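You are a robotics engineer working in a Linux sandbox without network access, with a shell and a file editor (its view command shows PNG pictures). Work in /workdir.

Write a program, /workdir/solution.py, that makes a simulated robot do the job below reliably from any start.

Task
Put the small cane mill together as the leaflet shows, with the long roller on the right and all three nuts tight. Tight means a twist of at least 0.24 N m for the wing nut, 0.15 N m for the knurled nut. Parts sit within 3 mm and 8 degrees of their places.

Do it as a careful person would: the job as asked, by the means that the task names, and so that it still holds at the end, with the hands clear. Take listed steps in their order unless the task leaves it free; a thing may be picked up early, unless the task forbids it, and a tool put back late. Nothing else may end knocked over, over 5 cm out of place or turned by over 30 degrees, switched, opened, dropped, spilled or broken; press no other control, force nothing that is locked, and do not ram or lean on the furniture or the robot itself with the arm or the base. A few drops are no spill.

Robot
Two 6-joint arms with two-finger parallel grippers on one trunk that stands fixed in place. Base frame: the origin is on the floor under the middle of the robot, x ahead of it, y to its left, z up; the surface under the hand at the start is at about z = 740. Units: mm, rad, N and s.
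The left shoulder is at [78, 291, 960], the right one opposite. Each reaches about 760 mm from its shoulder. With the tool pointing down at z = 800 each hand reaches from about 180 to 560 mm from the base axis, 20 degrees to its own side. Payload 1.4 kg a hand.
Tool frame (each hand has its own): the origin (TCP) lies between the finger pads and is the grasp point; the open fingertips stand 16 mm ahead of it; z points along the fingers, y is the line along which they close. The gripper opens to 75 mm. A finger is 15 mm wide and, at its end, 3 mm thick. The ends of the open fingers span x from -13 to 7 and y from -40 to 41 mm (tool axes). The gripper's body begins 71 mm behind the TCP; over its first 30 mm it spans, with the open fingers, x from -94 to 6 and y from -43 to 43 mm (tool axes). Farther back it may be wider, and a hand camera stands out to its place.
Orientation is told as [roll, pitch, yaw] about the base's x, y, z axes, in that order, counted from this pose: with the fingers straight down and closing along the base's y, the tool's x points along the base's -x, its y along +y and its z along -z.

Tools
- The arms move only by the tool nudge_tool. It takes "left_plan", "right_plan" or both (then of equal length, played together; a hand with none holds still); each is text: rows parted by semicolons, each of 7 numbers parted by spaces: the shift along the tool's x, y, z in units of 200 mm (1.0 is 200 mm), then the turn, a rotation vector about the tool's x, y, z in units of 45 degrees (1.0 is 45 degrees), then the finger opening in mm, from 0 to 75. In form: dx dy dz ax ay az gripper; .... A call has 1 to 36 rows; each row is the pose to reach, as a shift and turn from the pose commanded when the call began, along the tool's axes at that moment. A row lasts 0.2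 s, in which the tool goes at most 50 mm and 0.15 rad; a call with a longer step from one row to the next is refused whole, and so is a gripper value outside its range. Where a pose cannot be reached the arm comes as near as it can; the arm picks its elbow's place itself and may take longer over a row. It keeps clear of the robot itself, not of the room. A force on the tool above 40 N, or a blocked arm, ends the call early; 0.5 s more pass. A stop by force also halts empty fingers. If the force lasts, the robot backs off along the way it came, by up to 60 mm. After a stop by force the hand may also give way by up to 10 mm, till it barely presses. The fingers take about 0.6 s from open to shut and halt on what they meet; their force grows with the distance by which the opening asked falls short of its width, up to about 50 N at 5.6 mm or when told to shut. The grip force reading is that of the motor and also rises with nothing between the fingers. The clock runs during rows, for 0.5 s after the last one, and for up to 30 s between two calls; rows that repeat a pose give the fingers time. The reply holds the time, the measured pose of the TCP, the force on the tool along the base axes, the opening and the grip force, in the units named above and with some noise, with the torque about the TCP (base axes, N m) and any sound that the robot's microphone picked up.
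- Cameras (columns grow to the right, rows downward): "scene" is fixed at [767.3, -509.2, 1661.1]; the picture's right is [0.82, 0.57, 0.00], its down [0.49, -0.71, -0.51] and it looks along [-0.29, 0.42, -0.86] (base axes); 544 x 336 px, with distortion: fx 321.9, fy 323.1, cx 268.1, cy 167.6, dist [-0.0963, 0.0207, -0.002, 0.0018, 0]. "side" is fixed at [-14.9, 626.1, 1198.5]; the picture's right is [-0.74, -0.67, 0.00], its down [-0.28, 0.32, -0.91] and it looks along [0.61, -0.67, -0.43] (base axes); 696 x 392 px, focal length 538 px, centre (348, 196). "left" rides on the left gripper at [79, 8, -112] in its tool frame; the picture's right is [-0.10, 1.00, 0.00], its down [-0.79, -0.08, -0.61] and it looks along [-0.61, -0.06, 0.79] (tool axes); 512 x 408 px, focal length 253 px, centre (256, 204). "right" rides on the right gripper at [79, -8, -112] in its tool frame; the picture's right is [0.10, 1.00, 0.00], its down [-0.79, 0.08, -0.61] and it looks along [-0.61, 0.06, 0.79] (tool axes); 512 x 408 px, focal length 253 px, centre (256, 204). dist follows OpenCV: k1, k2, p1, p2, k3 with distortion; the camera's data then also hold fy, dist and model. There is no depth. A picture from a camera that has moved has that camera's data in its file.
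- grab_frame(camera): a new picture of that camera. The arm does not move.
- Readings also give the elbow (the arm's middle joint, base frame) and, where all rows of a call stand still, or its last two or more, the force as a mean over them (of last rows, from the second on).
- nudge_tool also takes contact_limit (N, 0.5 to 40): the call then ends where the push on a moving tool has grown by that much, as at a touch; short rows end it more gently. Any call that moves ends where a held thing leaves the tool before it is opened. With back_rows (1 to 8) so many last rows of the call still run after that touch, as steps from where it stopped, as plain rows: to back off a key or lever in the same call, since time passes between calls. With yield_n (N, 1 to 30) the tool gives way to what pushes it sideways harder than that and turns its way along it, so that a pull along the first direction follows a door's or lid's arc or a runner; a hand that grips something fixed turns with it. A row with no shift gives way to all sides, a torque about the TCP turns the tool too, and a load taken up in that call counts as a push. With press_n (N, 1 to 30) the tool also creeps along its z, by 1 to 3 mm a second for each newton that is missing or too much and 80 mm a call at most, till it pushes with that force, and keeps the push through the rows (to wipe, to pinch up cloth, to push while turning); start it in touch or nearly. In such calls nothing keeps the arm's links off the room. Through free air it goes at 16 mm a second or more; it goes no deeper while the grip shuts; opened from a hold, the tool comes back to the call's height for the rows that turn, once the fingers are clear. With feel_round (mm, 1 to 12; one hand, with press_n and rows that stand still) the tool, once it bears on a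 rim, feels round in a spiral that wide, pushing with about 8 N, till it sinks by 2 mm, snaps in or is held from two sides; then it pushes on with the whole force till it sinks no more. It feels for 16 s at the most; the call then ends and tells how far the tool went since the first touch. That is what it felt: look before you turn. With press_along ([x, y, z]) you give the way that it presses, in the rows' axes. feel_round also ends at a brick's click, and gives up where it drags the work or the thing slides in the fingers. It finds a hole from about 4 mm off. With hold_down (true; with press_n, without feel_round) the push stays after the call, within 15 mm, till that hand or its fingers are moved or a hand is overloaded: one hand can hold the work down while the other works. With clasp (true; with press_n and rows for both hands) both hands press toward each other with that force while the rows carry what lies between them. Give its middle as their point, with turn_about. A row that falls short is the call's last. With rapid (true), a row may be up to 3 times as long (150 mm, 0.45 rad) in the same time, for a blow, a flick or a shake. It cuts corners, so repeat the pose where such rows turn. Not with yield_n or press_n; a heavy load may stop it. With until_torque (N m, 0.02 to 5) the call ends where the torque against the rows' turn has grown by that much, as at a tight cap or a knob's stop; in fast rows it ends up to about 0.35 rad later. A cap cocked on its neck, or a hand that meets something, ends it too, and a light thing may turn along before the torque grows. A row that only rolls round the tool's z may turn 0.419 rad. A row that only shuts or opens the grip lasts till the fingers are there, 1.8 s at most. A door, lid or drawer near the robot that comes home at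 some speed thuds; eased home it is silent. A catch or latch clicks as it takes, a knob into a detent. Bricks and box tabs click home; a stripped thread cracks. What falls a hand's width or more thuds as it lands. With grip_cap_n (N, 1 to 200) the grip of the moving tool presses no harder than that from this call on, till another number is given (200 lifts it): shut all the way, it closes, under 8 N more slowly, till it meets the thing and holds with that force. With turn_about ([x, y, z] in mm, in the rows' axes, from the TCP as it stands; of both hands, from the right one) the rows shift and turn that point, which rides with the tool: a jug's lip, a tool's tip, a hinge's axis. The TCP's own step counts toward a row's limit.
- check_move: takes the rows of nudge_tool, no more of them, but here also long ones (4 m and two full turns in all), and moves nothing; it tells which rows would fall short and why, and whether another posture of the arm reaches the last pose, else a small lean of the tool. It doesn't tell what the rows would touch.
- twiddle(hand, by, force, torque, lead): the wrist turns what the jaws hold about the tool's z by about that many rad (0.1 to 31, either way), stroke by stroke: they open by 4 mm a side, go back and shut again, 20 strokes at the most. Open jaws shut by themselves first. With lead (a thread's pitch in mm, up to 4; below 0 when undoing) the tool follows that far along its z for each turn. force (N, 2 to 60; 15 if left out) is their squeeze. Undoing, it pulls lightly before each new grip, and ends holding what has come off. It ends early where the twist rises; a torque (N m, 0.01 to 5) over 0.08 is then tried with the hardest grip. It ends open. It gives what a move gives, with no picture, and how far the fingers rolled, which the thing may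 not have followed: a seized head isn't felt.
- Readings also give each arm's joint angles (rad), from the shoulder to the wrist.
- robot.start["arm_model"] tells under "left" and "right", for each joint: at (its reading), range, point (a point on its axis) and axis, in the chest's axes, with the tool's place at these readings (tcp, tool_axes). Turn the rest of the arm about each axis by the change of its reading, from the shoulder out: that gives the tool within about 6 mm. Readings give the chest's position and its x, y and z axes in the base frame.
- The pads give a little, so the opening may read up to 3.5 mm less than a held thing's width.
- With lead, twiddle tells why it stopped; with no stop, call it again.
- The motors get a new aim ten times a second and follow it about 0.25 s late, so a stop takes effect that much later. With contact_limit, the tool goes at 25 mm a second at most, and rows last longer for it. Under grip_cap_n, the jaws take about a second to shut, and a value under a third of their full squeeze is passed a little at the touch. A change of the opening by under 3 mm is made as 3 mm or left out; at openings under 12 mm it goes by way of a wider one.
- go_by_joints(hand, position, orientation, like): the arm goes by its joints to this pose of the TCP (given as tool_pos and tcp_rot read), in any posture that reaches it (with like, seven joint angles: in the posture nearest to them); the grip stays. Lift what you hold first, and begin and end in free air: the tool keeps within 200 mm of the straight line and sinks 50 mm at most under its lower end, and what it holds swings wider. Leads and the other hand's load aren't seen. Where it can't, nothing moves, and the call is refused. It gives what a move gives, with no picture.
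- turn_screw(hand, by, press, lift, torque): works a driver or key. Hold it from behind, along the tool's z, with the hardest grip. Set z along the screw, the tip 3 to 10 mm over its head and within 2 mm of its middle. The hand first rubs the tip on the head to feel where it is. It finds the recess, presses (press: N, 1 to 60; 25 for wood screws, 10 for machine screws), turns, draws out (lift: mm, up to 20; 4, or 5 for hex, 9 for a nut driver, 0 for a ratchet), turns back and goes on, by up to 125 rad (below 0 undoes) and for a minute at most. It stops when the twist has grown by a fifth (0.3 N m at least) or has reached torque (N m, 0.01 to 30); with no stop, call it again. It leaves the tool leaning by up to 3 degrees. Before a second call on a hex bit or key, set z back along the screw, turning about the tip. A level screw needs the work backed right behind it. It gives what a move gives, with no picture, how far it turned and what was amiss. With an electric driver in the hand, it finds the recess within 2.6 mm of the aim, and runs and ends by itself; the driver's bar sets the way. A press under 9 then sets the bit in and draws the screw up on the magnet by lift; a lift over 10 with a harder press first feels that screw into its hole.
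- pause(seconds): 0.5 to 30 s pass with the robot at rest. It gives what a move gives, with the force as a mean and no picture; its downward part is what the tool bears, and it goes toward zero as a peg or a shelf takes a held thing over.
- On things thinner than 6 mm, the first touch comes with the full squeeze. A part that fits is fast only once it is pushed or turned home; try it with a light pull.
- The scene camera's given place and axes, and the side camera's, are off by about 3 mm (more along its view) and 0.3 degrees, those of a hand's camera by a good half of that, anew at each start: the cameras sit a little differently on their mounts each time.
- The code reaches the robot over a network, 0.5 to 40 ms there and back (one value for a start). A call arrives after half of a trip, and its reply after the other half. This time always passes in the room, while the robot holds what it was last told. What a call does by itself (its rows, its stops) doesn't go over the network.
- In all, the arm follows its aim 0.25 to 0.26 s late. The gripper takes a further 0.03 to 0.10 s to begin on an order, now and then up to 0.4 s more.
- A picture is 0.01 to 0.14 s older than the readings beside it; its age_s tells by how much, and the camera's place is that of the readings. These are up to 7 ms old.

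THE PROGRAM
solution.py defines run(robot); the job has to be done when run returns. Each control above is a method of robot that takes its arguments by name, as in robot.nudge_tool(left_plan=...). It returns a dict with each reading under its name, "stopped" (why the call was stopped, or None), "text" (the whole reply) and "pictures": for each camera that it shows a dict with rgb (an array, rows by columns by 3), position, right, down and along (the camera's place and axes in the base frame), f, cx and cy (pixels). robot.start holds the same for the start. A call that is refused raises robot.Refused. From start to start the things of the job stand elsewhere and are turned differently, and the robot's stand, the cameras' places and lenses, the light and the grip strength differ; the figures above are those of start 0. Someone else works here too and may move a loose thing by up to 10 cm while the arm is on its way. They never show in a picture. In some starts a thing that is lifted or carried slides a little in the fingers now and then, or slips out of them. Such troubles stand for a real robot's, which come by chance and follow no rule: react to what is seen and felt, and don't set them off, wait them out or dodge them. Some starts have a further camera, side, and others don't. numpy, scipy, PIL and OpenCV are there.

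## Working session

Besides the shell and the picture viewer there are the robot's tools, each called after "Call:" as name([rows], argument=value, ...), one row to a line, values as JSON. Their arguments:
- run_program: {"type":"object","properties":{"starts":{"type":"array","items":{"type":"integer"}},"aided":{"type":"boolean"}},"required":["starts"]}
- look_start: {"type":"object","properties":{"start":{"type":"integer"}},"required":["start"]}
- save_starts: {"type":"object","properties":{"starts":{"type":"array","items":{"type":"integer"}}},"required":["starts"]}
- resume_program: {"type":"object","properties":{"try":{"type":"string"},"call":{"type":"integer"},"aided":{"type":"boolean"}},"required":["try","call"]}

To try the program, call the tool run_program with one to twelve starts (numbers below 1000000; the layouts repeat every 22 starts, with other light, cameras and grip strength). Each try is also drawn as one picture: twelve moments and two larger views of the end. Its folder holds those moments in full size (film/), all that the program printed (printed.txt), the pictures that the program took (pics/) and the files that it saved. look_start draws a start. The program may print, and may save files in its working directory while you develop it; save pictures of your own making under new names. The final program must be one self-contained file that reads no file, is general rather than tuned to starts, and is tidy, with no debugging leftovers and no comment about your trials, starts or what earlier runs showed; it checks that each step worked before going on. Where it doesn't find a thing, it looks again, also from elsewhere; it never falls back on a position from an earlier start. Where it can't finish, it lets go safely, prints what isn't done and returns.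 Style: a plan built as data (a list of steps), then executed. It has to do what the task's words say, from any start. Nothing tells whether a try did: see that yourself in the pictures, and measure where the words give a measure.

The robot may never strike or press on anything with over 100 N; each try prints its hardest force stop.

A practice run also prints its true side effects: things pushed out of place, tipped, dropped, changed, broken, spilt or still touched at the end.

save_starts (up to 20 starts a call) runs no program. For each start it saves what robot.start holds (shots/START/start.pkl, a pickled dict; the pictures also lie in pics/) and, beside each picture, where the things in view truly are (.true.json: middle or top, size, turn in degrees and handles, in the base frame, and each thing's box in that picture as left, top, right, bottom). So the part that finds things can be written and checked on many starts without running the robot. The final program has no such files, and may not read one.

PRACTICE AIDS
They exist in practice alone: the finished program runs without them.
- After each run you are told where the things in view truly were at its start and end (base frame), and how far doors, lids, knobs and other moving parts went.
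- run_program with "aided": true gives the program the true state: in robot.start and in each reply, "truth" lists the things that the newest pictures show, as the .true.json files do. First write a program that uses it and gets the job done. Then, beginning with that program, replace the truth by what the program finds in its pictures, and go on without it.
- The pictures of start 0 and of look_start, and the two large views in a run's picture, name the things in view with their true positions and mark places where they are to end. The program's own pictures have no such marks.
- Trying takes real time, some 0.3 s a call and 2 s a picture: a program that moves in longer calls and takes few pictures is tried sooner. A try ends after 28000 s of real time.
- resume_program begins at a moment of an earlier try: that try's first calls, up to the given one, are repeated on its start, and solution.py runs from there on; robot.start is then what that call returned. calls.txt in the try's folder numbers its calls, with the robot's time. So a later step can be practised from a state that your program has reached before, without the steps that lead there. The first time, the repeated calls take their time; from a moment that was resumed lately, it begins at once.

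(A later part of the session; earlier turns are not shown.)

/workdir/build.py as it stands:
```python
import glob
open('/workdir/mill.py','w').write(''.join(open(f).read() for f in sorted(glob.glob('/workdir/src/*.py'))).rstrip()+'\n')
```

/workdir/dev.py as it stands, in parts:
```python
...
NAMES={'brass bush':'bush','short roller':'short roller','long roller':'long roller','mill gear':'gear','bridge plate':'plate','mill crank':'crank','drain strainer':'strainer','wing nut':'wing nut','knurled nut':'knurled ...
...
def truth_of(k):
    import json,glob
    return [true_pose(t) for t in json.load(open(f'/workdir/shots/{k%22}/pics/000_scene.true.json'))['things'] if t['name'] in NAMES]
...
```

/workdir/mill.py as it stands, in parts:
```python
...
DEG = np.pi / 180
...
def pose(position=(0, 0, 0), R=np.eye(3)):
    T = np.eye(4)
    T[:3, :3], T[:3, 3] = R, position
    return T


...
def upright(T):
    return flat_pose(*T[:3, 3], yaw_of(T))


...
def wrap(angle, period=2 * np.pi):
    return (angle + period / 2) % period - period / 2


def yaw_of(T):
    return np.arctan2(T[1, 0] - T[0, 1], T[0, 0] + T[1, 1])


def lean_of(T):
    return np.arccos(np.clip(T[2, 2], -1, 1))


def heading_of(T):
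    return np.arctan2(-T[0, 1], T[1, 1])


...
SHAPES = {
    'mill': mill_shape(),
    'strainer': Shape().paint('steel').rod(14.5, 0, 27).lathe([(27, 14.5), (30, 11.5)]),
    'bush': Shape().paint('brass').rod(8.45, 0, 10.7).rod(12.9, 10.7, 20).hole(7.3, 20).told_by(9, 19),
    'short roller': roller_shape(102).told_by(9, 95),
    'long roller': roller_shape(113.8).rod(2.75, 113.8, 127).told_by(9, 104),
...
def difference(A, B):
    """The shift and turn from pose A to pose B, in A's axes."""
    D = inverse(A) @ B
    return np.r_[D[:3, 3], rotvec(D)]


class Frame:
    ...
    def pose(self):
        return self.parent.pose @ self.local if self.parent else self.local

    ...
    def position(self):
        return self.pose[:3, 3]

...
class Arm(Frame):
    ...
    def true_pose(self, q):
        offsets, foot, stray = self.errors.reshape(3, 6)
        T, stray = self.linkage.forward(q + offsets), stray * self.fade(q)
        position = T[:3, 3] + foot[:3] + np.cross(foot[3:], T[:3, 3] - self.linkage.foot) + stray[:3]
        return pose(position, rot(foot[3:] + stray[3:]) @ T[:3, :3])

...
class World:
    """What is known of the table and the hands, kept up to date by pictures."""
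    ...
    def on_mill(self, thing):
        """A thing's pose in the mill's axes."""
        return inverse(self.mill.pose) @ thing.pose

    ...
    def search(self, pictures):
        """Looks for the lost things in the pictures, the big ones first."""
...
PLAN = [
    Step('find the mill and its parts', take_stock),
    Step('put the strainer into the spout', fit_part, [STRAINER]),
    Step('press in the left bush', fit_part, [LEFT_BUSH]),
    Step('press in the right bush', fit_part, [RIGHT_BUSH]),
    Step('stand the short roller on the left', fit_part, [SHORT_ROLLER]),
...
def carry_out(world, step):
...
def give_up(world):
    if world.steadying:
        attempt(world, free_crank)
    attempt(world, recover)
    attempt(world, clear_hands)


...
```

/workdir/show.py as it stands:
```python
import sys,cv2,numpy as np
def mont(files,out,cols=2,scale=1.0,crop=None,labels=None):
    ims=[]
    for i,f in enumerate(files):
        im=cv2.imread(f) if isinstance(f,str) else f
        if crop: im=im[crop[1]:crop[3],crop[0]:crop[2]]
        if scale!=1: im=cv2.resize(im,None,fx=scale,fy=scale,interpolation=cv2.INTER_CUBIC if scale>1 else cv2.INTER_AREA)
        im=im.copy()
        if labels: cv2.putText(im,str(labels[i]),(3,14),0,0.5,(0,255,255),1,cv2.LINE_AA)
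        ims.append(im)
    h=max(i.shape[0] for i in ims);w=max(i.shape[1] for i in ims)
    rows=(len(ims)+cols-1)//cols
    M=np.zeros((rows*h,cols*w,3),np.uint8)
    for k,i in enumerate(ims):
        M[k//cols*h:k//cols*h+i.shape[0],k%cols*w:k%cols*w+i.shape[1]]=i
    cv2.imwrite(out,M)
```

```bash
cd /workdir && cat src/85_fitting.py src/90_nuts.py src/95_plan.py; cat dev.py ov.py
```

```text
# ----------------------------------------------------------------------------------- fitting

# Where a part goes, in the mill's axes: its place, the height at which it first meets what takes
# it, the force that pushes it home, its yaw (None for any), and the seat whose square it sits on.
Seat = namedtuple('Seat', 'kind place rim push yaw shaft', defaults=[8, None, None])
SEATED = 1.6


class Insertion:
    """Brings a held thing down into its seat, with the other hand's camera watching from the side."""

    def __init__(self, world, arm, seat, goal):
        self.world, self.arm, self.seat, self.goal = world, arm, seat, goal
        self.thing, self.watcher = arm.held, None

    def target(self, height):
        return self.world.mill.pose @ shifted(self.goal, (height - self.goal[2, 3]) * UP)

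    def tool(self, height):
        return self.target(height) @ inverse(self.thing.local)

    def height(self):
        return self.world.on_mill(self.thing)[2, 3]

    def look(self, settled=True):
        check_held(self.world, self.arm, settled)
        if self.watcher:
            self.world.look(self.watcher, self.thing)

    def approach(self):
        world, arm, rim = self.world, self.arm, self.seat.rim
        travel(world, arm, self.tool(rim + 26))
        check_held(world, arm, False)
        arm.ease(self.tool(rim + 10))
        if watch(world, world.other(arm), self.target(rim)[:3, 3], rim + 10 - self.goal[2, 3]):
            self.watcher = world.other(arm)
        self.look()

    def miss(self):
        """By how much the thing would miss its entry if the shoulder alone lowered it."""
        off = self.thing.position - self.target(self.seat.rim)[:3, 3]
        return np.linalg.norm(off - off[2] * self.arm.swoop(self.thing.position)[0])

    def aim(self):
        """Comes down again and again until the arm happens to rest right over the entry."""
        for tolerance in np.linspace(0.55, 1.3, 12):
            self.arm.ease(shifted(self.tool(self.seat.rim), 4 * self.arm.swoop(self.thing.position)[0]))
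            if self.miss() < tolerance + 0.2:
                self.look()
                if self.miss() < tolerance:
                    return

    def wiggle(self):
        """Presses lightly and works the thing to and fro."""
        centre = self.target(self.height())[:3, 3]
        square = self.seat.shaft is not None
        poses = [shifted(swung(self.tool(self.height()), centre, square * 0.16 * np.sin(angle / 3)),
                         2.2 * np.sin(angle / 6) * rot_z(angle)[0]) for angle in np.linspace(0, 6 * np.pi, 31)]
        self.arm.drag(poses, 4)

    def sinks_to(self, height):
        """Goes straight down, with a wiggle where it catches; tells whether it got there."""
        start = self.height()
        self.arm.drag([self.tool(each) for each in np.linspace(start, height - 1.5, int(abs(start - height) / 3) + 3)])
        if self.height() > height + 3:
            self.wiggle()
        return self.height() < height + 3

    def enters(self):
        """Tells whether the thing went in as far as it goes without a push."""
        rim, bottom = self.seat.rim, self.goal[2, 3]
        self.arm.dip(max(2, self.height() - rim + 6), self.thing.position)
        if self.seat.push > 10:
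            self.look()
            return np.linalg.norm((self.world.on_mill(self.thing) - self.goal)[:2, 3]) < 1.5
        return all(map(self.sinks_to, np.linspace(rim, bottom, int((rim - bottom) / 13) + 2)[1:]))

    def seated(self):
        T = self.world.on_mill(self.thing)
        return T[2, 3] < self.goal[2, 3] + SEATED and np.linalg.norm((T - self.goal)[:2, 3]) < 3 and lean_of(T) < 6 * DEG

    def goes_home(self):
        for force in (self.seat.push, 1.25 * self.seat.push):
            self.arm.press(force, self.thing.position)
            self.look(False)
            if self.seated():
                return True
        return False

    def run(self):
        self.approach()
        for _ in range(4):
            self.aim()
            if self.enters() and self.goes_home():
                return
            self.arm.relax()
            self.arm.lift(self.seat.rim + 12 - self.height())
            self.look(False)
        raise Trouble(f'the {self.thing.kind} does not go in')


def goals_for(world, seat):
    """The poses on the mill at which a part would sit right."""
    if seat.yaw is None:
        return [flat_pose(*seat.place, yaw) for yaw in yaws(seat.kind, 15 * DEG)]
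    turn = wrap(yaw_of(world.on_mill(world.fitted[seat.shaft])) - seat.yaw, QUARTER) if seat.shaft else 0
    return [flat_pose(*seat.place, seat.yaw + turn)]


def fit_part(world, seat):
    arm, goal = fetch(world, seat.kind, goals_for(world, seat))
    thing, insertion = arm.held, Insertion(world, arm, seat, goal)
    insertion.run()
    for other in world.fitted.values():
        world.belief.loosen(other.slot, [0.2, 0.2, 0.1, 0.004, 0.004, 0.03 * (other.kind != 'plate')])
    droop = 0.1 if seat.kind == 'crank' else 0.015
    let_go(world, arm, world.mill, goal, [0.5, 0.5, 0.8, 0.015, droop, 0.03])
    if not any(world.look(each, thing) for each in (arm, world.other(arm), arm)):
        world.lose(thing)
        raise Trouble(f'the {seat.kind} does not show in its seat')
    world.fitted[seat] = thing


# -------------------------------------------------------------------------------------- nuts

PITCH = 1.25
SNUG = 0.42


class Spanner:
    """Turns a nut with the fingers, stroke by stroke."""

    def __init__(self, world, nut):
        self.world, self.nut = world, nut
        arms = [arm for arm in world.arms if arm is not world.steadying]
        self.arm, self.first, self.last, self.tilt = plan_sweep(world, nut, arms)
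        self.gape = NUT_GAPE[nut.kind]

    def hold(self, heading, rise=0):
        return shifted(nut_hold(self.nut, heading, self.tilt), rise * UP)

    def look(self):
        self.world.belief.loosen(self.nut.slot, [0.1, 0.1, 0.6, 0.003, 0.003, 0])
        confirm(self.world, self.arm, self.nut, False)

    def come(self):
        """Brings the open fingers round the nut."""
        park(self.world, self.world.other(self.arm))
        self.arm.grip = self.gape
        travel(self.world, self.arm, self.hold(self.first, 34))
        self.look()
        self.arm.glide(self.hold(self.first, 12))
        self.arm.ease(self.hold(self.first))

    def back(self):
        """Opens the fingers and turns them back round the nut."""
        arm, heading = self.arm, heading_of(self.arm.pose)
        arm.move([arm.slack()] * 2, [0, self.gape])
        arm.follow([arm.posture(self.hold(each)) for each in np.linspace(heading, self.first, int(abs(self.first - heading) / 0.13) + 2)])

    def shut(self):
        self.arm.set_grip(0)
        if self.arm.opening < 11:
            raise Trouble(f'the fingers missed the {self.nut.kind}')

    def turn(self, start, angles, **options):
        """Turns the nut from one angle to another, counted from this pose of the tool; tells whether it was stopped."""
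        before, centre = heading_of(self.arm.pose), self.nut.position
        steps = np.linspace(*angles, int(abs(angles[1] - angles[0]) / 0.13) + 2)
        stop = self.arm.drag([swung(start, centre, angle) for angle in steps], 2.5, **options)
        turned = wrap(heading_of(self.arm.pose) - before)
        self.nut.local = self.nut.local @ flat_pose(z=PITCH * turned / (2 * np.pi), yaw=turned)
        return bool(stop)

    def runs_free(self):
        """One quick stroke; tells whether the nut still turned easily."""
        start = self.arm.pose
        return not self.turn(start, (0, self.last - heading_of(start)), until_torque=0.3) and self.arm.moment[2] < SNUG

    def draws_up(self, torque):
        """Turns on in small steps to the end of the stroke; tells whether the torque was reached."""
        start = self.arm.pose
        angles = np.arange(0, self.last - heading_of(start), -7 * DEG)
        for step in zip(angles, angles[1:]):
            self.turn(start, step)
            if self.arm.moment[2] > torque:
                return True
        return False

    def leave(self):
        self.arm.relax()
        self.arm.set_grip(self.gape)
        self.look()
        self.arm.lift(36)


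def tighten(world, seat, bottom, torque):
    """Runs a nut down its thread to the bottom height and draws it up until the wrist reads this torque."""
    nut = world.fitted[seat]
    spanner, snug = Spanner(world, nut), False
    spanner.come()
    for stroke in range(int(25 / (spanner.first - spanner.last)) * 4):
        if stroke % 5 == 0:
            spanner.look()
            spanner.arm.ease(spanner.hold(spanner.first))
        spanner.shut()
        if snug or not spanner.runs_free():
            if spanner.draws_up(torque):
                break
            snug = not snug or spanner.arm.moment[2] > SNUG
        spanner.back()
    else:
        raise Trouble(f'the {nut.kind} does not get tight')
    spanner.leave()
    if world.on_mill(nut)[2, 3] > bottom + SEATED:
        raise Trouble(f'the {nut.kind} is stuck above its seat')


def hold_crank(world, seat, nut_seat):
    """One hand takes the crank by its knob and holds it level, out of the way of the hand that turns the nut."""
    crank, nut = world.fitted[seat], world.fitted[nut_seat]
    sweep = plan_sweep(world, nut, world.arms)
    arm = world.other(sweep.arm)
    place = Place(world, crank, [upright(crank.pose)], KNOB_GRIPS)
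    place.options = {hold: options for hold, options in place.options.items() if hold.arm is arm}
    for room, share in itertools.product(place.rooms.values(), (0.2, 0.5, 0.8)):
        heading = sweep.first + share * (sweep.last - sweep.first)
        room.reserve(sweep.arm, NUT_GAPE[nut.kind], nut_hold(nut, heading, sweep.tilt))
    carry = plan_carry(place, place)
    if not carry.arm:
        raise Trouble('no hand can hold the crank')
    world.belief.loosen(crank.slot, [0.5, 0.5, 0.5, 0.02, 0.03, 0.1])
    grasp(world, crank, carry)
    world.steadying = arm
    world.admit(crank, world.mill, flat_pose(*seat.place[:2], seat.place[2] + 1, yaw_of(world.on_mill(crank))),
                [1, 1, 1, 0.03, 0.03, 0.03])
    arm.glide(tool_on(crank, carry), 3)


def free_crank(world):
    arm, world.steadying = world.steadying, None
    arm.relax()
    arm.set_grip(KNOB_GRIPS[0].width + GAPE)
    arm.lift(48)
    park(world, arm)


def turn_crank(world, seat, nut_seat, yaw):
    """Turns the crank to this yaw by its nut, clockwise only, so that the nut stays tight."""
    crank, spanner = world.fitted[seat], Spanner(world, world.fitted[nut_seat])
    spanner.come()
    for _ in range(3):
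        world.belief.loosen(crank.slot, [0.5, 0.5, 0.5, 0.02, 0.02, 0.1])
        confirm(world, spanner.arm, crank)
        angle = wrap(yaw - yaw_of(world.on_mill(crank)))
        if angle > -4 * DEG:
            break
        spanner.shut()
        before = heading_of(spanner.arm.pose)
        spanner.turn(spanner.arm.pose, (0, max(angle, spanner.last - before)))
        crank.local = crank.local @ flat_pose(yaw=wrap(heading_of(spanner.arm.pose) - before))
    spanner.leave()


# -------------------------------------------------------------------------------------- plan

def take_stock(world):
    for arm in world.arms:
        arm.jump(arm.posture(parking(arm)))
    survey(world, VIEWS + VIEWS[:1], lambda: not world.lost)
    if not world.things:
        raise Trouble('the mill is nowhere to be seen')


def clear_hands(world):
    for arm in world.arms:
        park(world, arm)


def recover(world):
    """After a trouble: puts back what is still held, and takes the working hands up."""
    for arm in world.arms:
        if arm is world.steadying or np.linalg.norm(arm.position - parking(arm)[:3, 3]) < 40:
            continue
        if arm.held and arm.opening < arm.width / 2:
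            world.lose(arm.held)
            arm.held = None
            arm.bear(0)
        arm.relax()
        if not arm.held:
            arm.set_grip(arm.opening + GAPE)
        if arm.position[2] < TABLE + 230:
            arm.lift(45)
        if arm.held:
            set_down(world, arm, arm.origin)


STRAINER = Seat('strainer', (-60, 0, 39.6), 48.2)
LEFT_BUSH = Seat('bush', (0, 24, 40.8), 51.3, 30)
RIGHT_BUSH = Seat('bush', (0, -24, 40.8), 51.3, 30)
SHORT_ROLLER = Seat('short roller', (0, 24, 47), 61, yaw=-30 * DEG)
LONG_ROLLER = Seat('long roller', (0, -24, 47), 61, yaw=45 * DEG)
PLATE = Seat('plate', (0, 0, 118.2), 174, yaw=QUARTER)
LEFT_WING_NUT = Seat('wing nut', (0, 85.1, 136), 142.7, 5)
RIGHT_WING_NUT = Seat('wing nut', (0, -85.1, 136), 142.7, 5)
LEFT_GEAR = Seat('gear', (0, 24, 129.8), 149, yaw=SHORT_ROLLER.yaw, shaft=SHORT_ROLLER)
RIGHT_GEAR = Seat('gear', (0, -24, 129.8), 174, yaw=LONG_ROLLER.yaw, shaft=LONG_ROLLER)
CRANK = Seat('crank', (0, -24, 148.4), 174, yaw=LONG_ROLLER.yaw, shaft=LONG_ROLLER)
KNURLED_NUT = Seat('knurled nut', (0, -24, 168.6), 174, 5)

# The torques are wrist readings, which include about 0.17 N m of the joints' own friction.
Step = namedtuple('Step', 'name action details', defaults=[()])
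PLAN = [
    Step('find the mill and its parts', take_stock),
    Step('put the strainer into the spout', fit_part, [STRAINER]),
    Step('press in the left bush', fit_part, [LEFT_BUSH]),
    Step('press in the right bush', fit_part, [RIGHT_BUSH]),
    Step('stand the short roller on the left', fit_part, [SHORT_ROLLER]),
    Step('stand the long roller on the right', fit_part, [LONG_ROLLER]),
    Step('lay the bridge plate on', fit_part, [PLATE]),
    Step('put the left wing nut on', fit_part, [LEFT_WING_NUT]),
    Step('tighten the left wing nut', tighten, [LEFT_WING_NUT, 128.7, 0.8]),
    Step('put the right wing nut on', fit_part, [RIGHT_WING_NUT]),
    Step('tighten the right wing nut', tighten, [RIGHT_WING_NUT, 128.7, 0.8]),
    Step('put the left gear on', fit_part, [LEFT_GEAR]),
    Step('put the right gear on', fit_part, [RIGHT_GEAR]),
    Step('put the crank on', fit_part, [CRANK]),
    Step('put the knurled nut on', fit_part, [KNURLED_NUT]),
    Step('hold the crank', hold_crank, [CRANK, KNURLED_NUT]),
    Step('tighten the knurled nut', tighten, [KNURLED_NUT, 162.8, 0.58]),
    Step('let go of the crank', free_crank),
    Step('turn the crank as the leaflet shows it', turn_crank, [CRANK, KNURLED_NUT, 15 * DEG]),
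    Step('take the hands away', clear_hands),
]
ATTEMPTS = 5


def attempt(world, action, *details):
    """Tells whether the action went through."""
    try:
        action(world, *details)
        return True
    except (Trouble, world.robot.Refused) as trouble:
        print(f'  {trouble}')
        return False


def carry_out(world, step):
    for _ in range(ATTEMPTS):
        if attempt(world, step.action, *step.details):
            return True
        if not any(attempt(world, recover) for _ in range(2)):
            break
    return False


def give_up(world):
    if world.steadying:
        attempt(world, free_crank)
    attempt(world, recover)
    attempt(world, clear_hands)


def run(robot):
    world = World(robot, [step.details[0].kind for step in PLAN if step.action is fit_part])
    for number, step in enumerate(PLAN):
        print(step.name)
        if not carry_out(world, step):
            give_up(world)
            print('Not done: ' + '; '.join(step.name for step in PLAN[number:]))
            return
    print('The mill is put together.')
import os; os.environ['OPENBLAS_NUM_THREADS']='1'
import sys,pickle,time,copy; sys.path.insert(0,'/workdir')
import mill
from mill import *
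from show import mont
np.set_printoptions(precision=2,suppress=True,linewidth=220)
NAMES={'brass bush':'bush','short roller':'short roller','long roller':'long roller','mill gear':'gear','bridge plate':'plate','mill crank':'crank','drain strainer':'strainer','wing nut':'wing nut','knurled nut':'knurled nut','bridge rest':'rest','drilled block':'block'}
def true_pose(t):
    k=NAMES.get(t['name']); T=flat_pose(*t['centre'][:2],t['foot_top_z'][0],t['yaw']*DEG)
    return k,(T@pose([-52,0,0]) if k=='crank' else T)
def overlay(w,pic,scale=2,things=None,box=None):
    im=cv2.resize((255*(pic.rgb[:,:,::-1]/255.)**.6).astype(np.uint8),None,fx=scale,fy=scale,interpolation=cv2.INTER_CUBIC)
    for t in things or w.things+pic.camera.parent.fingers:
        f=w.fitter(pic,t.shape,t); f.MOST=900; P=f.visible(t.pose)[0]
        for p in (pic.project(apply(t.pose,P))[0]+.5)*scale-.5: cv2.circle(im,(int(p[0]*16),int(p[1]*16)),int(min(16,5*scale)),(255,0,255),-1,cv2.LINE_AA,4)
    im=np.ascontiguousarray(im[::-1,::-1])
    return im if box is None else im[int(box[1]*scale):int(box[3]*scale),int(box[0]*scale):int(box[2]*scale)]
class Fake:
    def __init__(s,start): s.start=start
def replay(w,e):
    a=getattr(w,e['side']); a.q,a.aim,a.opening=e['q'],e['aim'],e['opening']
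    for f,s in zip(a.fingers,(-.5,.5)): f.local=pose((0,s*a.opening,0))
    a.catch_up(); return a,Picture(e['pic'],a.camera)
def truth_of(k):
    import json,glob
    return [true_pose(t) for t in json.load(open(f'/workdir/shots/{k%22}/pics/000_scene.true.json'))['things'] if t['name'] in NAMES]
def looks(run):
    import glob
    d=glob.glob(f'/workdir/runs/{int(run):03d}_*')[0]; L={}
    with open(d+'/looks.pkl','rb') as f:
        while True:
            try: e=pickle.load(f); L[e['n']]=e
            except EOFError: return L
class Cam: pass
def pic_of(e):
    c=Cam(); c.pose=e['cam']; return Picture(dict(rgb=cv2.imdecode(e['png'],1)[:,:,::-1],**e['lens']),c)
def screens(e,T): return [(SHAPES[a],b) for a,b in e['things']+e['hands'] if abs(b-T).max()>1e-6]
def draw(p,items,scr,s=4,centre=None,b=40,col=(255,0,255)):
    im=cv2.resize((255*(p.rgb[:,:,::-1]/255.)**.6).astype(np.uint8),None,fx=s,fy=s,interpolation=cv2.INTER_CUBIC)
    for k,T in items:
        f=Fitter(p,SHAPES[k],[x for x in scr if abs(x[1]-T).max()>1e-6]); f.MOST=700 if k=='mill' else 260
        for x in (p.project(apply(T,f.visible(T)[0]))[0]+.5)*s-.5: cv2.circle(im,(int(x[0]*16),int(x[1]*16)),16,col,-1,cv2.LINE_AA,4)
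    if centre is not None:
        u=np.clip(p.project(centre)[0],b,p.size-b); im=im[int((u[1]-b)*s):int((u[1]+b)*s),int((u[0]-b)*s):int((u[0]+b)*s)]
    return np.ascontiguousarray(im[::-1,::-1])
# python3 ov.py RUN n1 n2 ... [-s scale] [-b halfbox] : overlays round the focus thing
from dev import *
import glob,json,argparse
ap=argparse.ArgumentParser(); ap.add_argument('run'); ap.add_argument('ns',nargs='*',type=int); ap.add_argument('-s',type=float,default=3); ap.add_argument('-b',type=int,default=60); ap.add_argument('-c',type=int,default=3); ap.add_argument('-r',action='store_true'); A=ap.parse_args()
d=glob.glob(f'runs/{int(A.run):03d}_*')[0]; L={}
with open(d+'/looks.pkl','rb') as f:
    while True:
        try: e=pickle.load(f); L[e['n']]=e
        except EOFError: break
if not A.ns: print(' '.join('%d%s'%(n,e['side'][0]) for n,e in L.items())); sys.exit()
class C: pass
ims=[];labs=[]
for n in A.ns:
    n=min(L,key=lambda m:abs(m-n)); e=L[n]; c=C(); c.pose=e['cam']
    p=Picture(dict(rgb=cv2.imdecode(e['png'],1)[:,:,::-1],**e['lens']),c); s=A.s
    im=cv2.resize((255*(p.rgb[:,:,::-1]/255.)**.6).astype(np.uint8),None,fx=s,fy=s,interpolation=cv2.INTER_CUBIC)
    for i,(k,T) in enumerate([] if A.r else e['things']+e['hands'][:2]+e['hands'][3:6]):
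        if k in('palm','camera'): continue
        f=Fitter(p,SHAPES[k],[(SHAPES[a],b) for a,b in e['things']+e['hands'] if b is not T]); f.MOST=700 if k=='mill' else 260
        for x in (p.project(apply(T,f.visible(T)[0]))[0]+.5)*s-.5: cv2.circle(im,(int(x[0]*16),int(x[1]*16)),int(min(14,6*s)),(255,0,255),-1,cv2.LINE_AA,4)
    if e['focus'] and A.b:
        k,T=e['focus'][0]; u=p.project(apply(T,SHAPES[k].centre))[0]; u=np.clip(u,A.b,p.size-A.b); im=im[int((u[1]-A.b)*s):int((u[1]+A.b)*s),int((u[0]-A.b)*s):int((u[0]+A.b)*s)]
    ims.append(np.ascontiguousarray(im[::-1,::-1])); labs.append('%d%s %s'%(n,e['side'][0],[x and round(float(x),2) for x in e['shares']]))
mont(ims,'v/a.png',min(A.c,len(ims)),labels=labs)
```

```bash
cd /workdir && mkdir -p old && cp harness.py old/harness0.py && cat > harness.py <<'EOF'
from dev import *
import io,json,re,traceback,functools
LOG=None; R=None
def log(*a):
    global LOG
    if LOG is None: LOG=open('log.txt','a',buffering=1)
    print('#%d %.0fs'%(R.n,R.clock),*a,file=LOG)
class Spy:
    def __init__(s,r,n=0): s.r,s.n,s.start,s.Refused,s.truth,s.last,s.clock=r,n,r.start,r.Refused,r.start.get('truth'),None,0; s.wait=0; s.cpu=time.process_time(); s.worst=0
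    def __getattr__(s,k):
        f=getattr(s.r,k)
        def g(**kw):
            s.n+=1; t=time.time(); c=time.process_time()-s.cpu
            if c>15: log('cpu gap %.0f'%c)
            try: r=f(**kw)
            except s.Refused as e: log('REFUSED',k,e); raise
            finally: s.wait+=time.time()-t; s.cpu=time.process_time()
            s.truth=r.get('truth') or s.truth
            if 'clock' in r: s.clock=r['clock']; s.last=r
            if r.get('stopped'): log('STOPPED',r['stopped'])
            for key in r:
                if key not in KEYS: log('key',key,str(r[key])[:200])
            return r
        return g
KEYS={'clock','stopped','text','pictures','truth','chest position','chest axes'}|{a+'_'+b for a in('left','right') for b in('tool_pos','tcp_rot','force','moment','opening','finger_force','joint angles','elbow')}
class P(pickle.Pickler):
    def persistent_id(s,o):
        if isinstance(o,Spy): return 'robot'
        if isinstance(o,Shape): return next(k for k,v in SHAPES.items() if v is o)
def save(state,robot,tag=''):
    with open(f'state{robot.n}.pkl','wb') as f: P(f).dump(state)
    open('states.txt','a').write(f'{robot.n} {tag}\n')
def load(run,n,robot=None):
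    import glob
    class U(pickle.Unpickler):
        def persistent_load(s,k): return robot if k=='robot' else SHAPES[k]
    return U(open(glob.glob(f'/workdir/runs/{int(run):03d}_*')[0]+f'/state{n}.pkl','rb')).load()
def dump(w,p,arm,focus,shares):
    with open('looks.pkl','ab') as f: pickle.dump(dict(png=cv2.imencode('.jpg',p.rgb[:,:,::-1],[1,95,cv2.IMWRITE_JPEG_SAMPLING_FACTOR,cv2.IMWRITE_JPEG_SAMPLING_FACTOR_444])[1],lens=dict(f=p.focal,cx=p.middle[0]+.5,cy=p.middle[1]+.5),n=w.robot.n,side=arm.side,cam=p.camera.pose,shares=shares,truth=w.robot.truth if w.robot.start.get('truth') else None,focus=[(t.kind,t.pose) for t in focus],things=[(t.kind,t.pose) for t in w.things],hands=[(t.kind,t.pose) for a in w.arms for t in a.parts if not(t.kind=='camera' and a is arm)]),f)
def tru(w,t):
    c=[x for x in (w.robot.truth or []) if NAMES.get(x['name'])==t.kind]
    if not c: return ''
    x=min(c,key=lambda x:np.linalg.norm(true_pose(x)[1][:3,3]-t.position)); T=true_pose(x)[1]
    return '| err %s tilt %s yaw %s'%((t.position-T[:3,3]).round(1),x['tilt'],x['yaw'])
def rel(w,t):
    T=w.on_mill(t); return '%s lean %.1f yaw %.0f'%(T[:3,3].round(1),lean_of(T)/DEG,yaw_of(T)/DEG)
S=dict(pic=None,fits=[],inlook=False)
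def wrap_(owner,name):
    def deco(g):
        f=getattr(owner,name); h=lambda *a,**k: g(f,*a,**k); h.__name__=name; setattr(owner,name,h); return h
    return deco
@wrap_(World,'shoot')
def _(f,w,arm,but=None):
    S['fits']=[]; p=S['pic']=f(w,arm,but)
    if not S['inlook']: dump(w,p,arm,[],[]); log('shoot',arm.side,' '.join('%s %.2f'%(k[:4],v) for k,v in S['fits']))
    return p
@wrap_(World,'learn')
def _(f,w,p,t,fit):
    if fit: S['fits'].append((t.kind,fit.share))
    return f(w,p,t,fit)
@wrap_(World,'shows')
def _(f,w,p,t,fit):
    S['fit']=fit; return f(w,p,t,fit)
@wrap_(World,'look')
def _(f,w,arm,t,settled=True):
    S['inlook']=True
    try: r=f(w,arm,t,settled)
    finally: S['inlook']=False
    fit=S['fit']; dump(w,S['pic'],arm,[t],[fit and fit.share]); S['pic']=None
    log('look',arm.side[0],t.kind,'' if settled else 'uns','OK' if r else 'NO',fit and '%.2f/%d'%(fit.share,fit.count),'mill %.2f'%dict(S['fits']).get('mill',0),rel(w,t),tru(w,t))
    return r
@wrap_(World,'search')
def _(f,w,pics):
    before=list(w.lost); f(w,pics)
    for t in before:
        if t not in w.lost: log('found',t.kind,t.position.round(0),'%.0f'%(yaw_of(t.pose)/DEG),true_err(t))
    log('still lost',[t.kind for t in w.lost])
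def true_err(t):
    c=[np.linalg.norm(T[:2,3]-t.position[:2]) for k,T in truth_of(start_no()) if k==t.kind]
    return 'off %.0f'%min(c)+(' WRONG' if min(c)>15 else '')
def start_no(): return int(re.search(r'start(\d+)',os.getcwd()).group(1))
@wrap_(Arm,'ease')
def _(f,a,goal):
    f(a,goal); d=difference(pose(goal[:3,3]),pose(a.position,a.pose[:3,:3]@goal[:3,:3].T))
    log('ease',a.side[0],'miss',d[:3].round(1),(d[3:]/DEG).round(1),'trail',(a.trail*1e3).round(0),'w %.1f'%a.weight,'q3 %.2f'%a.q[2])
for name in ('dip','press','lift','set_grip','glide'):
    @wrap_(Arm,name)
    def _(f,a,*x,name=name,**k):
        z=a.position; f(a,*x,**k); log(name,a.side[0],'' if name=='glide' else '%.1f'%x[0],'moved',(a.position-z).round(1),'F',a.force,'open',a.opening)
@wrap_(Arm,'drag')
def _(f,a,*x,**k):
    z=a.position; h=heading_of(a.pose); r=f(a,*x,**k); log('drag',a.side[0],'moved',(a.position-z).round(1),'turn %.0f'%(wrap(heading_of(a.pose)-h)/DEG),'F',a.force,'M',a.moment,'open',a.opening); return r
@wrap_(Insertion,'miss')
def _(f,i):
    r=f(i); log('miss %.2f'%r); return r
@wrap_(mill,'take')
def _(f,w,t,c):
    T=upright(t.pose)@c.tool; log('TAKE',t.kind,c.arm.side,'cost %.1f'%c.cost,'at',t.position.round(0),'head %.0f tilt %.0f'%(heading_of(T)/DEG,np.arccos(-T[2,2])/DEG),'goal',c.goal[:3,3].round(0)); return f(w,t,c)
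@wrap_(mill,'travel')
def _(f,w,a,goal,*x):
    t=time.process_time(); n=R.clock; f(w,a,goal,*x); log('travel',a.side[0],goal[:3,3].round(0),'miss',(a.position-goal[:3,3]).round(0),'cpu %.1f sim %.0f'%(time.process_time()-t,R.clock-n))
@wrap_(mill,'attempt')
def _(f,w,action,*d):
    def g(w,*d):
        try: action(w,*d)
        except Trouble as e: log('TROUBLE',e,'@',' < '.join(x.name for x in traceback.extract_tb(e.__traceback__)[::-1] if 'mill.py' in x.filename)); raise
    return f(w,g,*d)
def go(robot,run=None,call=0,first=None,last=99,before=None):
    global R
    R=robot=Spy(robot,call); t0=time.time()
    if run is None: w,k=World(robot,[s.details[0].kind for s in PLAN if s.action is fit_part]),0
    else: w,k=load(run,call,robot); w.robot=robot
    if before: before(w)
    for k in range(k if first is None else first,min(last+1,len(PLAN))):
        step=PLAN[k]; log('=====',k,step.name); c,n=robot.clock,robot.n
        try: ok=mill.carry_out(w,step)
        except Exception: log(traceback.format_exc()); print(traceback.format_exc()[-900:]); return w
        print(k,'ok' if ok else 'FAILED','#%d %.0fs'%(robot.n,robot.clock),end='; ' if ok else '\n')
        if not ok: give_up(w); break
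        save((w,k+1),robot,step.name)
    print('\nreal %.0f s, waited %.0f, cpu %.0f'%(time.time()-t0,robot.wait,time.process_time()))
    return w
EOF
cat > solution.py <<'EOF'
import sys; sys.path.insert(0,'/workdir')
from harness import *
def run(robot): go(robot,last=3)
EOF
python3 build.py && python3 -c "import solution"
```

```text
(no output)
```

Call:
run_program(starts=[0,1], aided=true)

```text
start 0: the program ran to its end; ended at 220 s after 139 calls; force stops 0; side effects: none; picture: runs/028_start0/film.png
truly, at the start (base frame, mm): brass bush middle [416.0, 31.0, 750.0], turned -126.0 degrees; short roller middle [654.0, 249.0, 799.0], turned -104.0 degrees; mill gear middle [620.0, -220.0, 749.0], turned -90.0 degrees; brass bush middle [558.0, 138.0, 750.0], turned -115.0 degrees; long roller middle [637.0, 179.0, 811.0], turned -104.0 degrees; mill gear middle [619.0, -304.0, 749.0], turned -97.0 degrees; bridge plate middle [439.0, 191.0, 757.0], turned -51.0 degrees; mill crank middle [553.0, -306.0, 770.0], turned -95.0 degrees; drain strainer middle [549.0, 247.0, 755.0], turned -99.0 degrees; wing nut middle [401.0, -101.0, 750.0], turned -23.0 degrees; wing nut middle [412.0, -284.0, 750.0], turned 30.0 degrees; knurled nut middle [344.0, -231.0, 747.0], turned -108.0 degrees; bridge rest middle [439.0, 191.0, 746.0], turned -51.0 degrees; drilled block middle [646.0, 214.0, 751.0], turned -104.0 degrees
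truly, at the end (base frame, mm): brass bush middle [534.0, -26.0, 791.0], turned -112.0 degrees; short roller middle [654.0, 249.0, 799.0], turned -104.0 degrees; mill gear middle [620.0, -220.0, 749.0], turned -90.0 degrees; brass bush middle [535.0, -74.0, 791.0], turned -161.0 degrees; long roller middle [637.0, 179.0, 811.0], turned -104.0 degrees; mill gear middle [619.0, -304.0, 749.0], turned -97.0 degrees; bridge plate middle [439.0, 191.0, 757.0], turned -51.0 degrees; mill crank middle [553.0, -306.0, 770.0], turned -95.0 degrees; drain strainer middle [476.0, -51.0, 795.0], turned -135.0 degrees; wing nut middle [401.0, -101.0, 750.0], turned -23.0 degrees; wing nut middle [412.0, -284.0, 750.0], turned 30.0 degrees; knurled nut middle [344.0, -231.0, 747.0], turned -108.0 degrees; bridge rest middle [439.0, 191.0, 746.0], turned -51.0 degrees; cane mill leaflet middle [823.0, -170.0, 873.0], turned -77.0 degrees; drilled block middle [646.0, 214.0, 751.0], turned -104.0 degrees
0 ok #15 25s; 1 ok #56 90s; 2 ok #95 150s; 3 ok #139 220s; 
real 257 s, waited 234, cpu 24

start 1: the program ran to its end; ended at 201 s after 123 calls; force stops 0; side effects: none; picture: runs/028_start1/film.png
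truly, at the start (base frame, mm): brass bush middle [515.0, 104.0, 750.0], turned -84.0 degrees; short roller middle [616.0, 187.0, 799.0], turned -82.0 degrees; mill gear middle [625.0, -230.0, 749.0], turned -62.0 degrees; brass bush middle [522.0, 198.0, 750.0], turned -92.0 degrees; long roller middle [626.0, 115.0, 811.0], turned -82.0 degrees; mill gear middle [626.0, -347.0, 749.0], turned -69.0 degrees; bridge plate middle [408.0, 129.0, 757.0], turned -124.0 degrees; mill crank middle [538.0, -299.0, 770.0], turned -100.0 degrees; drain strainer middle [535.0, 256.0, 755.0], turned -68.0 degrees; wing nut middle [407.0, -122.0, 750.0], turned 4.0 degrees; wing nut middle [342.0, -199.0, 750.0], turned 8.0 degrees; knurled nut middle [371.0, -319.0, 747.0], turned -88.0 degrees; bridge rest middle [408.0, 129.0, 746.0], turned -124.0 degrees; drilled block middle [621.0, 151.0, 751.0], turned -82.0 degrees
truly, at the end (base frame, mm): brass bush middle [535.0, -74.0, 791.0], turned -77.0 degrees; short roller middle [616.0, 187.0, 799.0], turned -82.0 degrees; mill gear middle [625.0, -230.0, 749.0], turned -62.0 degrees; brass bush middle [535.0, -26.0, 791.0], turned -78.0 degrees; long roller middle [626.0, 115.0, 811.0], turned -82.0 degrees; mill gear middle [626.0, -347.0, 749.0], turned -69.0 degrees; bridge plate middle [408.0, 129.0, 757.0], turned -124.0 degrees; mill crank middle [538.0, -299.0, 770.0], turned -100.0 degrees; drain strainer middle [476.0, -51.0, 795.0], turned -103.0 degrees; wing nut middle [407.0, -122.0, 750.0], turned 4.0 degrees; wing nut middle [342.0, -199.0, 750.0], turned 8.0 degrees; knurled nut middle [371.0, -319.0, 747.0], turned -88.0 degrees; bridge rest middle [408.0, 129.0, 746.0], turned -124.0 degrees; drilled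 block middle [621.0, 151.0, 751.0], turned -82.0 degrees; cane mill leaflet middle [860.0, -69.0, 873.0], turned -86.0 degrees
0 ok #15 25s; 1 ok #49 80s; 2 ok #86 143s; 3 ok #123 200s; 
real 225 s, waited 203, cpu 23
```

```bash
cd /workdir && cut -c1-200 runs/028_start0/log.txt | head -150
```

```text
#0 0s ===== 0 find the mill and its parts
#3 6s key right joints allow a turn about the tool's z of [2.094, -2.094]
#3 6s travel r [ 407. -113.  960.] miss [-1. -1.  1.] cpu 0.1 sim 4
#4 6s key taken 
#4 6s shoot right fing 0.90 fing 0.80
#5 10s key right joints allow a turn about the tool's z of [2.094, -2.094]
#5 10s travel r [ 390. -319.  960.] miss [-0. -1. -2.] cpu 0.2 sim 3
#6 10s key taken 
#6 10s shoot right fing 0.96 fing 0.79 mill 0.69
#7 12s key right joints allow a turn about the tool's z of [2.094, -2.094]
#7 12s travel r [ 495. -292.  960.] miss [-2. -1. -1.] cpu 0.2 sim 2
#8 12s key taken 
#8 12s shoot right fing 0.94 fing 0.80 mill 0.68
#9 16s key right joints allow a turn about the tool's z of [2.443, -1.745]
#9 16s travel r [ 300. -380. 1020.] miss [ 2. -1.  1.] cpu 0.1 sim 4
#10 20s key left joints allow a turn about the tool's z of [2.094, -2.094]
#10 20s travel l [407. 112. 960.] miss [-3. -0. -1.] cpu 0.1 sim 4
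#11 20s key taken 
#11 20s shoot left fing 0.60 fing 0.91 mill 0.65
#12 23s key left joints allow a turn about the tool's z of [2.094, -2.094]
#12 23s travel l [388. 293. 960.] miss [ 2.  1. -1.] cpu 0.2 sim 3
#13 23s key taken 
#13 23s shoot left fing 0.89 fing 0.98 mill 0.64
#14 25s key left joints allow a turn about the tool's z of [2.094, -2.094]
#14 25s travel l [494. 231. 960.] miss [-2.  1. -1.] cpu 0.2 sim 2
#15 25s key taken 
#15 25s shoot left fing 0.96 fing 0.97 mill 0.64
#15 25s found strainer [548. 248. 740.] -0 off 1
#15 25s found bush [412.  32. 740.] -0 off 4
#15 25s found bush [555. 137. 740.] 0 off 3
#15 25s found short roller [654. 248. 748.] 76 off 1
#15 25s found long roller [635. 178. 748.] 79 off 2
#15 25s found plate [437. 192. 752.] 128 off 2
#15 25s found wing nut [ 396. -100.  740.] 157 off 5
#15 25s found wing nut [ 404. -284.  740.] 30 off 8
#15 25s found gear [ 614. -221.  740.] -0 off 6
#15 25s found gear [ 613. -306.  740.] 82 off 7
#15 25s found crank [ 551. -256.  740.] -95 off 6
#15 25s found knurled nut [ 338. -230.  740.] 0 off 7
#15 25s still lost []
#15 25s ===== 1 put the strainer into the spout
#16 33s key left joints allow a turn about the tool's z of [2.094, -1.92]
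#16 33s travel l [541. 248. 830.] miss [-1. -2. -0.] cpu 0.3 sim 7
#17 33s key taken 
#17 33s look l strainer uns OK 0.68/257 mill 0.50 [ 13.8 300.2   0.2] lean 0.1 yaw -5 | err [-1.6  0.4  0.1] tilt 0 yaw -99.0
#17 33s TAKE strainer left cost 1.4 at [547. 247. 740.] head -5 tilt 30 goal [471. -52. 780.]
#18 35s key left joints allow a turn about the tool's z of [2.094, -2.094]
#18 35s travel l [541. 248. 800.] miss [-6.  0. -5.] cpu 0.4 sim 2
#19 35s key taken 
#19 35s look l strainer  OK 0.60/243 mill 0.55 [ 14.  300.8   0.9] lean 0.3 yaw -5 | err [-2.4  1.5  0.6] tilt 0 yaw -99.0
#20 37s key left joints allow a turn about the tool's z of [2.094, -2.094]
#20 37s glide l  moved [  5.2  -2.1 -11. ] F [ 2.  -0.2  0.3] open 51.2
#21 40s key left joints allow a turn about the tool's z of [2.094, -2.094]
#21 40s ease l miss [-0.  -0.7  1.6] [ 0.2 -0.2 -0.1] trail [-2.  4. -2. -0. -3.  1.] w 0.0 q3 1.67
#22 40s key taken 
#22 40s look l strainer  OK 0.70/244 mill 0.64 [ 14.3 301.    0.9] lean 0.3 yaw -9 | err [-2.6  1.9  0.7] tilt 0 yaw -99.0
#23 42s key left joints allow a turn about the tool's z of [1.92, -2.094]
#23 42s ease l miss [ 0.3 -0.1 -0.6] [-0.   0.1 -0.1] trail [-2.  2.  1. -2. -2.  2.] w 0.0 q3 1.66
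#24 42s key taken 
#24 42s look l strainer  OK 0.62/246 mill 0.58 [ 14.1 301.4   1. ] lean 0.3 yaw -9 | err [-3.1  2.   0.7] tilt 0 yaw -99.0
#25 44s key left_mean force [4.24, -0.69, -0.13]
#25 44s key right_mean force [1.35, -0.2, 0.49]
#25 44s key left joints allow a turn about the tool's z of [1.92, -2.094]
#25 44s set_grip l 0.0 moved [-0.1 -0.1  0.1] F [ 5.3 -0.7  0.3] open 27.4
#26 44s key taken 
#26 44s look l strainer  OK 0.64/185 mill 0.58 [ 14.2 301.4   1. ] lean 0.2 yaw -10 | err [-2.5  1.9  0.7] tilt 0 yaw -99.0
#27 47s key left joints allow a turn about the tool's z of [1.92, -2.094]
#27 47s glide l  moved [-2.  -0.4 31.7] F [-1.5 -0.4 -1. ] open 27.4
#27 47s lift l 35.0 moved [-2.  -0.4 31.7] F [-1.5 -0.4 -1. ] open 27.4
#28 47s key taken 
#28 47s look l strainer uns OK 0.71/185 mill 0.52 [ 12.3 301.7  33.4] lean 0.2 yaw -9 | err [-2.4  2.2  1.1] tilt 0 yaw -99.0
#29 54s key left joints allow a turn about the tool's z of [1.92, -2.269]
#29 54s travel l [465. -47. 845.] miss [-2.  3. -2.] cpu 0.6 sim 8
#30 54s key taken 
#30 54s look l strainer uns OK 0.46/190 mill 0.60 [-63.5   1.8  68.9] lean 1.3 yaw -45 | err [-3.2 -2.6 -1.2] tilt 1 yaw -135.0
#31 57s key left joints allow a turn about the tool's z of [1.92, -2.269]
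#31 57s ease l miss [-2.6  1.1 -2.9] [ 0.5  0.6 -0.2] trail [ -3.  -1.   0. -10.  -1.   4.] w 0.1 q3 1.17
#32 63s key right joints allow a turn about the tool's z of [2.269, -1.745]
#32 63s travel r [ 386. -139.  858.] miss [ 1. -1. -0.] cpu 0.2 sim 6
#33 63s key taken 
#33 63s look l strainer  OK 0.56/186 mill 0.58 [-63.4   0.2  55.6] lean 0.7 yaw -45 | err [-4.2 -2.2 -0.6] tilt 3 yaw -136.0
#34 63s key taken 
#34 63s look r strainer  OK 0.35/72 mill 0.58 [-64.7   1.7  57. ] lean 0.7 yaw -45 | err [-5.4 -0.1  1.1] tilt 3 yaw -136.0
#35 66s key left joints allow a turn about the tool's z of [1.92, -2.269]
#35 66s ease l miss [ 1.5 -2.   2.1] [-0.5 -0.3  0.3] trail [-3. -1.  2. -6. -0.  0.] w 0.1 q3 1.15
#35 66s miss 2.15
#36 69s key left joints allow a turn about the tool's z of [1.92, -2.269]
#36 69s ease l miss [ 1.6 -1.9  1.5] [-0.2 -0.5 -0.3] trail [-4. -1.  5. -5. -1.  2.] w 0.1 q3 1.15
#36 69s miss 2.29
#37 72s key left joints allow a turn about the tool's z of [1.92, -2.269]
#37 72s ease l miss [-0.7  0.  -1. ] [0.1 0.2 0. ] trail [-4. -2.  6. -6. -1.  2.] w 0.1 q3 1.15
#37 72s miss 0.61
#38 72s key taken 
#38 72s look l strainer  OK 0.49/190 mill 0.60 [-59.8   0.1  50.6] lean 0.2 yaw -45 | err [-4.6 -0.7  0.7] tilt 3 yaw -136.0
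#39 72s key taken 
#39 72s look r strainer  OK 0.52/69 mill 0.54 [-60.    0.3  51. ] lean 0.4 yaw -45 | err [-4.7 -0.4  1.1] tilt 3 yaw -136.0
#39 72s miss 1.12
#40 75s key left joints allow a turn about the tool's z of [1.92, -2.269]
#40 75s ease l miss [-0.6  0.9 -0.7] [ 0.1 -0.1 -0.1] trail [-4. -1.  1. -3. -1.  3.] w 0.1 q3 1.16
#40 75s miss 0.90
#41 75s key taken 
#41 75s look l strainer  OK 0.48/192 mill 0.61 [-59.7  -0.2  51.6] lean 0.1 yaw -45 | err [-5.5  0.1  0.7] tilt 3 yaw -136.0
#42 75s key taken 
#42 75s look r strainer  OK 0.55/68 mill 0.53 [-59.8  -0.2  51.8] lean 0.2 yaw -45 | err [-5.6  0.2  1. ] tilt 3 yaw -136.0
#42 75s miss 0.87
#43 78s key left joints allow a turn about the tool's z of [1.92, -2.269]
#43 78s ease l miss [-0.3  0.2 -1.1] [0.1 0.2 0. ] trail [-4. -2.  2. -5. -1.  2.] w 0.1 q3 1.16
#43 78s miss 0.09
#44 78s key taken 
#44 78s look l strainer  OK 0.46/195 mill 0.59 [-59.7  -0.7  50.9] lean 0.2 yaw -45 | err [-5.5 -0.4  1. ] tilt 3 yaw -136.0
#45 78s key taken 
#45 78s look r strainer  OK 0.59/66 mill 0.57 [-59.7  -0.7  51. ] lean 0.4 yaw -45 | err [-5.5 -0.3  1.2] tilt 3 yaw -136.0
#45 78s miss 0.40
#46 80s key left joints allow a turn about the tool's z of [1.92, -2.269]
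#46 80s dip l 8.8 moved [-0.5  0.6 -3. ] F [-6.9  6.1  2.8] open 27.7
#47 81s key left joints allow a turn about the tool's z of [1.92, -2.269]
#47 81s drag l moved [ 0.6 -1.2 -6.2] turn -0 F [ 2.3 -2.4  5.9] M [ 0.03  0.08 -0.01] open 27.4
#48 83s key left_mean force [-0.4, 0.37, 11.09]
#48 83s key right_mean force [0.42, -0.36, -0.64]
#48 83s key left joints allow a turn about the tool's z of [1.92, -2.269]
#49 84s key left joints allow a turn about the tool's z of [1.92, -2.269]
#50 85s key left joints allow a turn about the tool's z of [1.92, -2.269]
#50 85s press l 8.0 moved [-0.   0.2 -0.9] F [ 0.   0.4 -0.8] open 27.4
#51 85s key taken 
#51 85s look l strainer uns OK 0.49/140 mill 0.58 [-59.3  -0.5  40.5] lean 0.7 yaw -45 | err [-5.2 -0.1  0.6] tilt 2 yaw -136.0
#52 85s key taken 
#52 85s look r strainer  OK 0.41/38 mill 0.55 [-59.1  -0.7  40.2] lean 0.8 yaw -44 | err [-5.  -0.3  0.3] tilt 2 yaw -136.0
#53 86s key left joints allow a turn about the tool's z of [1.92, -2.269]
#54 87s key left_mean force [2.95, -2.5, -0.17]
#54 87s key right_mean force [0.28, 0.25, -0.67]
#54 87s key left joints allow a turn about the tool's z of [1.92, -2.269]
#54 87s set_grip l 45.4 moved [-0.1  0.   0. ] F [ 2.5 -1.8  0. ] open 45.5
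#55 90s key left joints allow a turn about the tool's z of [1.92, -2.269]
#55 90s glide l  moved [-1.2  0.9 29.4] F [-2.3  1.  -3. ] open 45.5
#55 90s lift l 34.9 moved [-1.2  0.9 29.4] F [-2.3  1.  -3. ] open 45.5
#56 90s key taken 
#56 90s look l strainer  OK 0.83/209 mill 0.61 [-59.9   0.   39.9] lean 0.4 yaw -45 | err [-5.7  0.4  0. ] tilt 0 yaw -135.0
#56 90s ===== 2 press in the left bush
#57 98s key left joints allow a turn about the tool's z of [1.745, -2.443]
#57 98s travel l [ 300.  380. 1020.] miss [ 1. -0.  1.] cpu 0.3 sim 8
#58 102s key right joints allow a turn about the tool's z of [2.094, -2.094]
#58 102s travel r [407.  27. 820.] miss [-3. -2. -2.] cpu 0.4 sim 4
#59 102s key taken 
#59 102s look r bush uns OK 0.88/173 mill 0.65 [-119.3   81.2   -0.3] lean 0.6 yaw -1 | err [-4.5  0.4 -0. ] tilt 0 yaw -126.0
#59 102s TAKE bush right cost 0.9 at [411.  31. 740.] head 43 tilt 30 goal [530. -27. 781.]
#60 104s key right joints allow a turn about the tool's z of [2.094, -2.094]
#60 104s travel r [407.  27. 790.] miss [-2. -2. -3.] cpu 0.4 sim 2
#61 104s key taken 
#61 104s look r bush  OK 0.87/183 mill 0.65 [-119.3   81.2   -0.3] lean 0.6 yaw -1 | err [-4.6  0.3  0. ] tilt 0 yaw -126.0
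#62 106s key right joints allow a turn about the tool's z of [2.094, -2.094]
```

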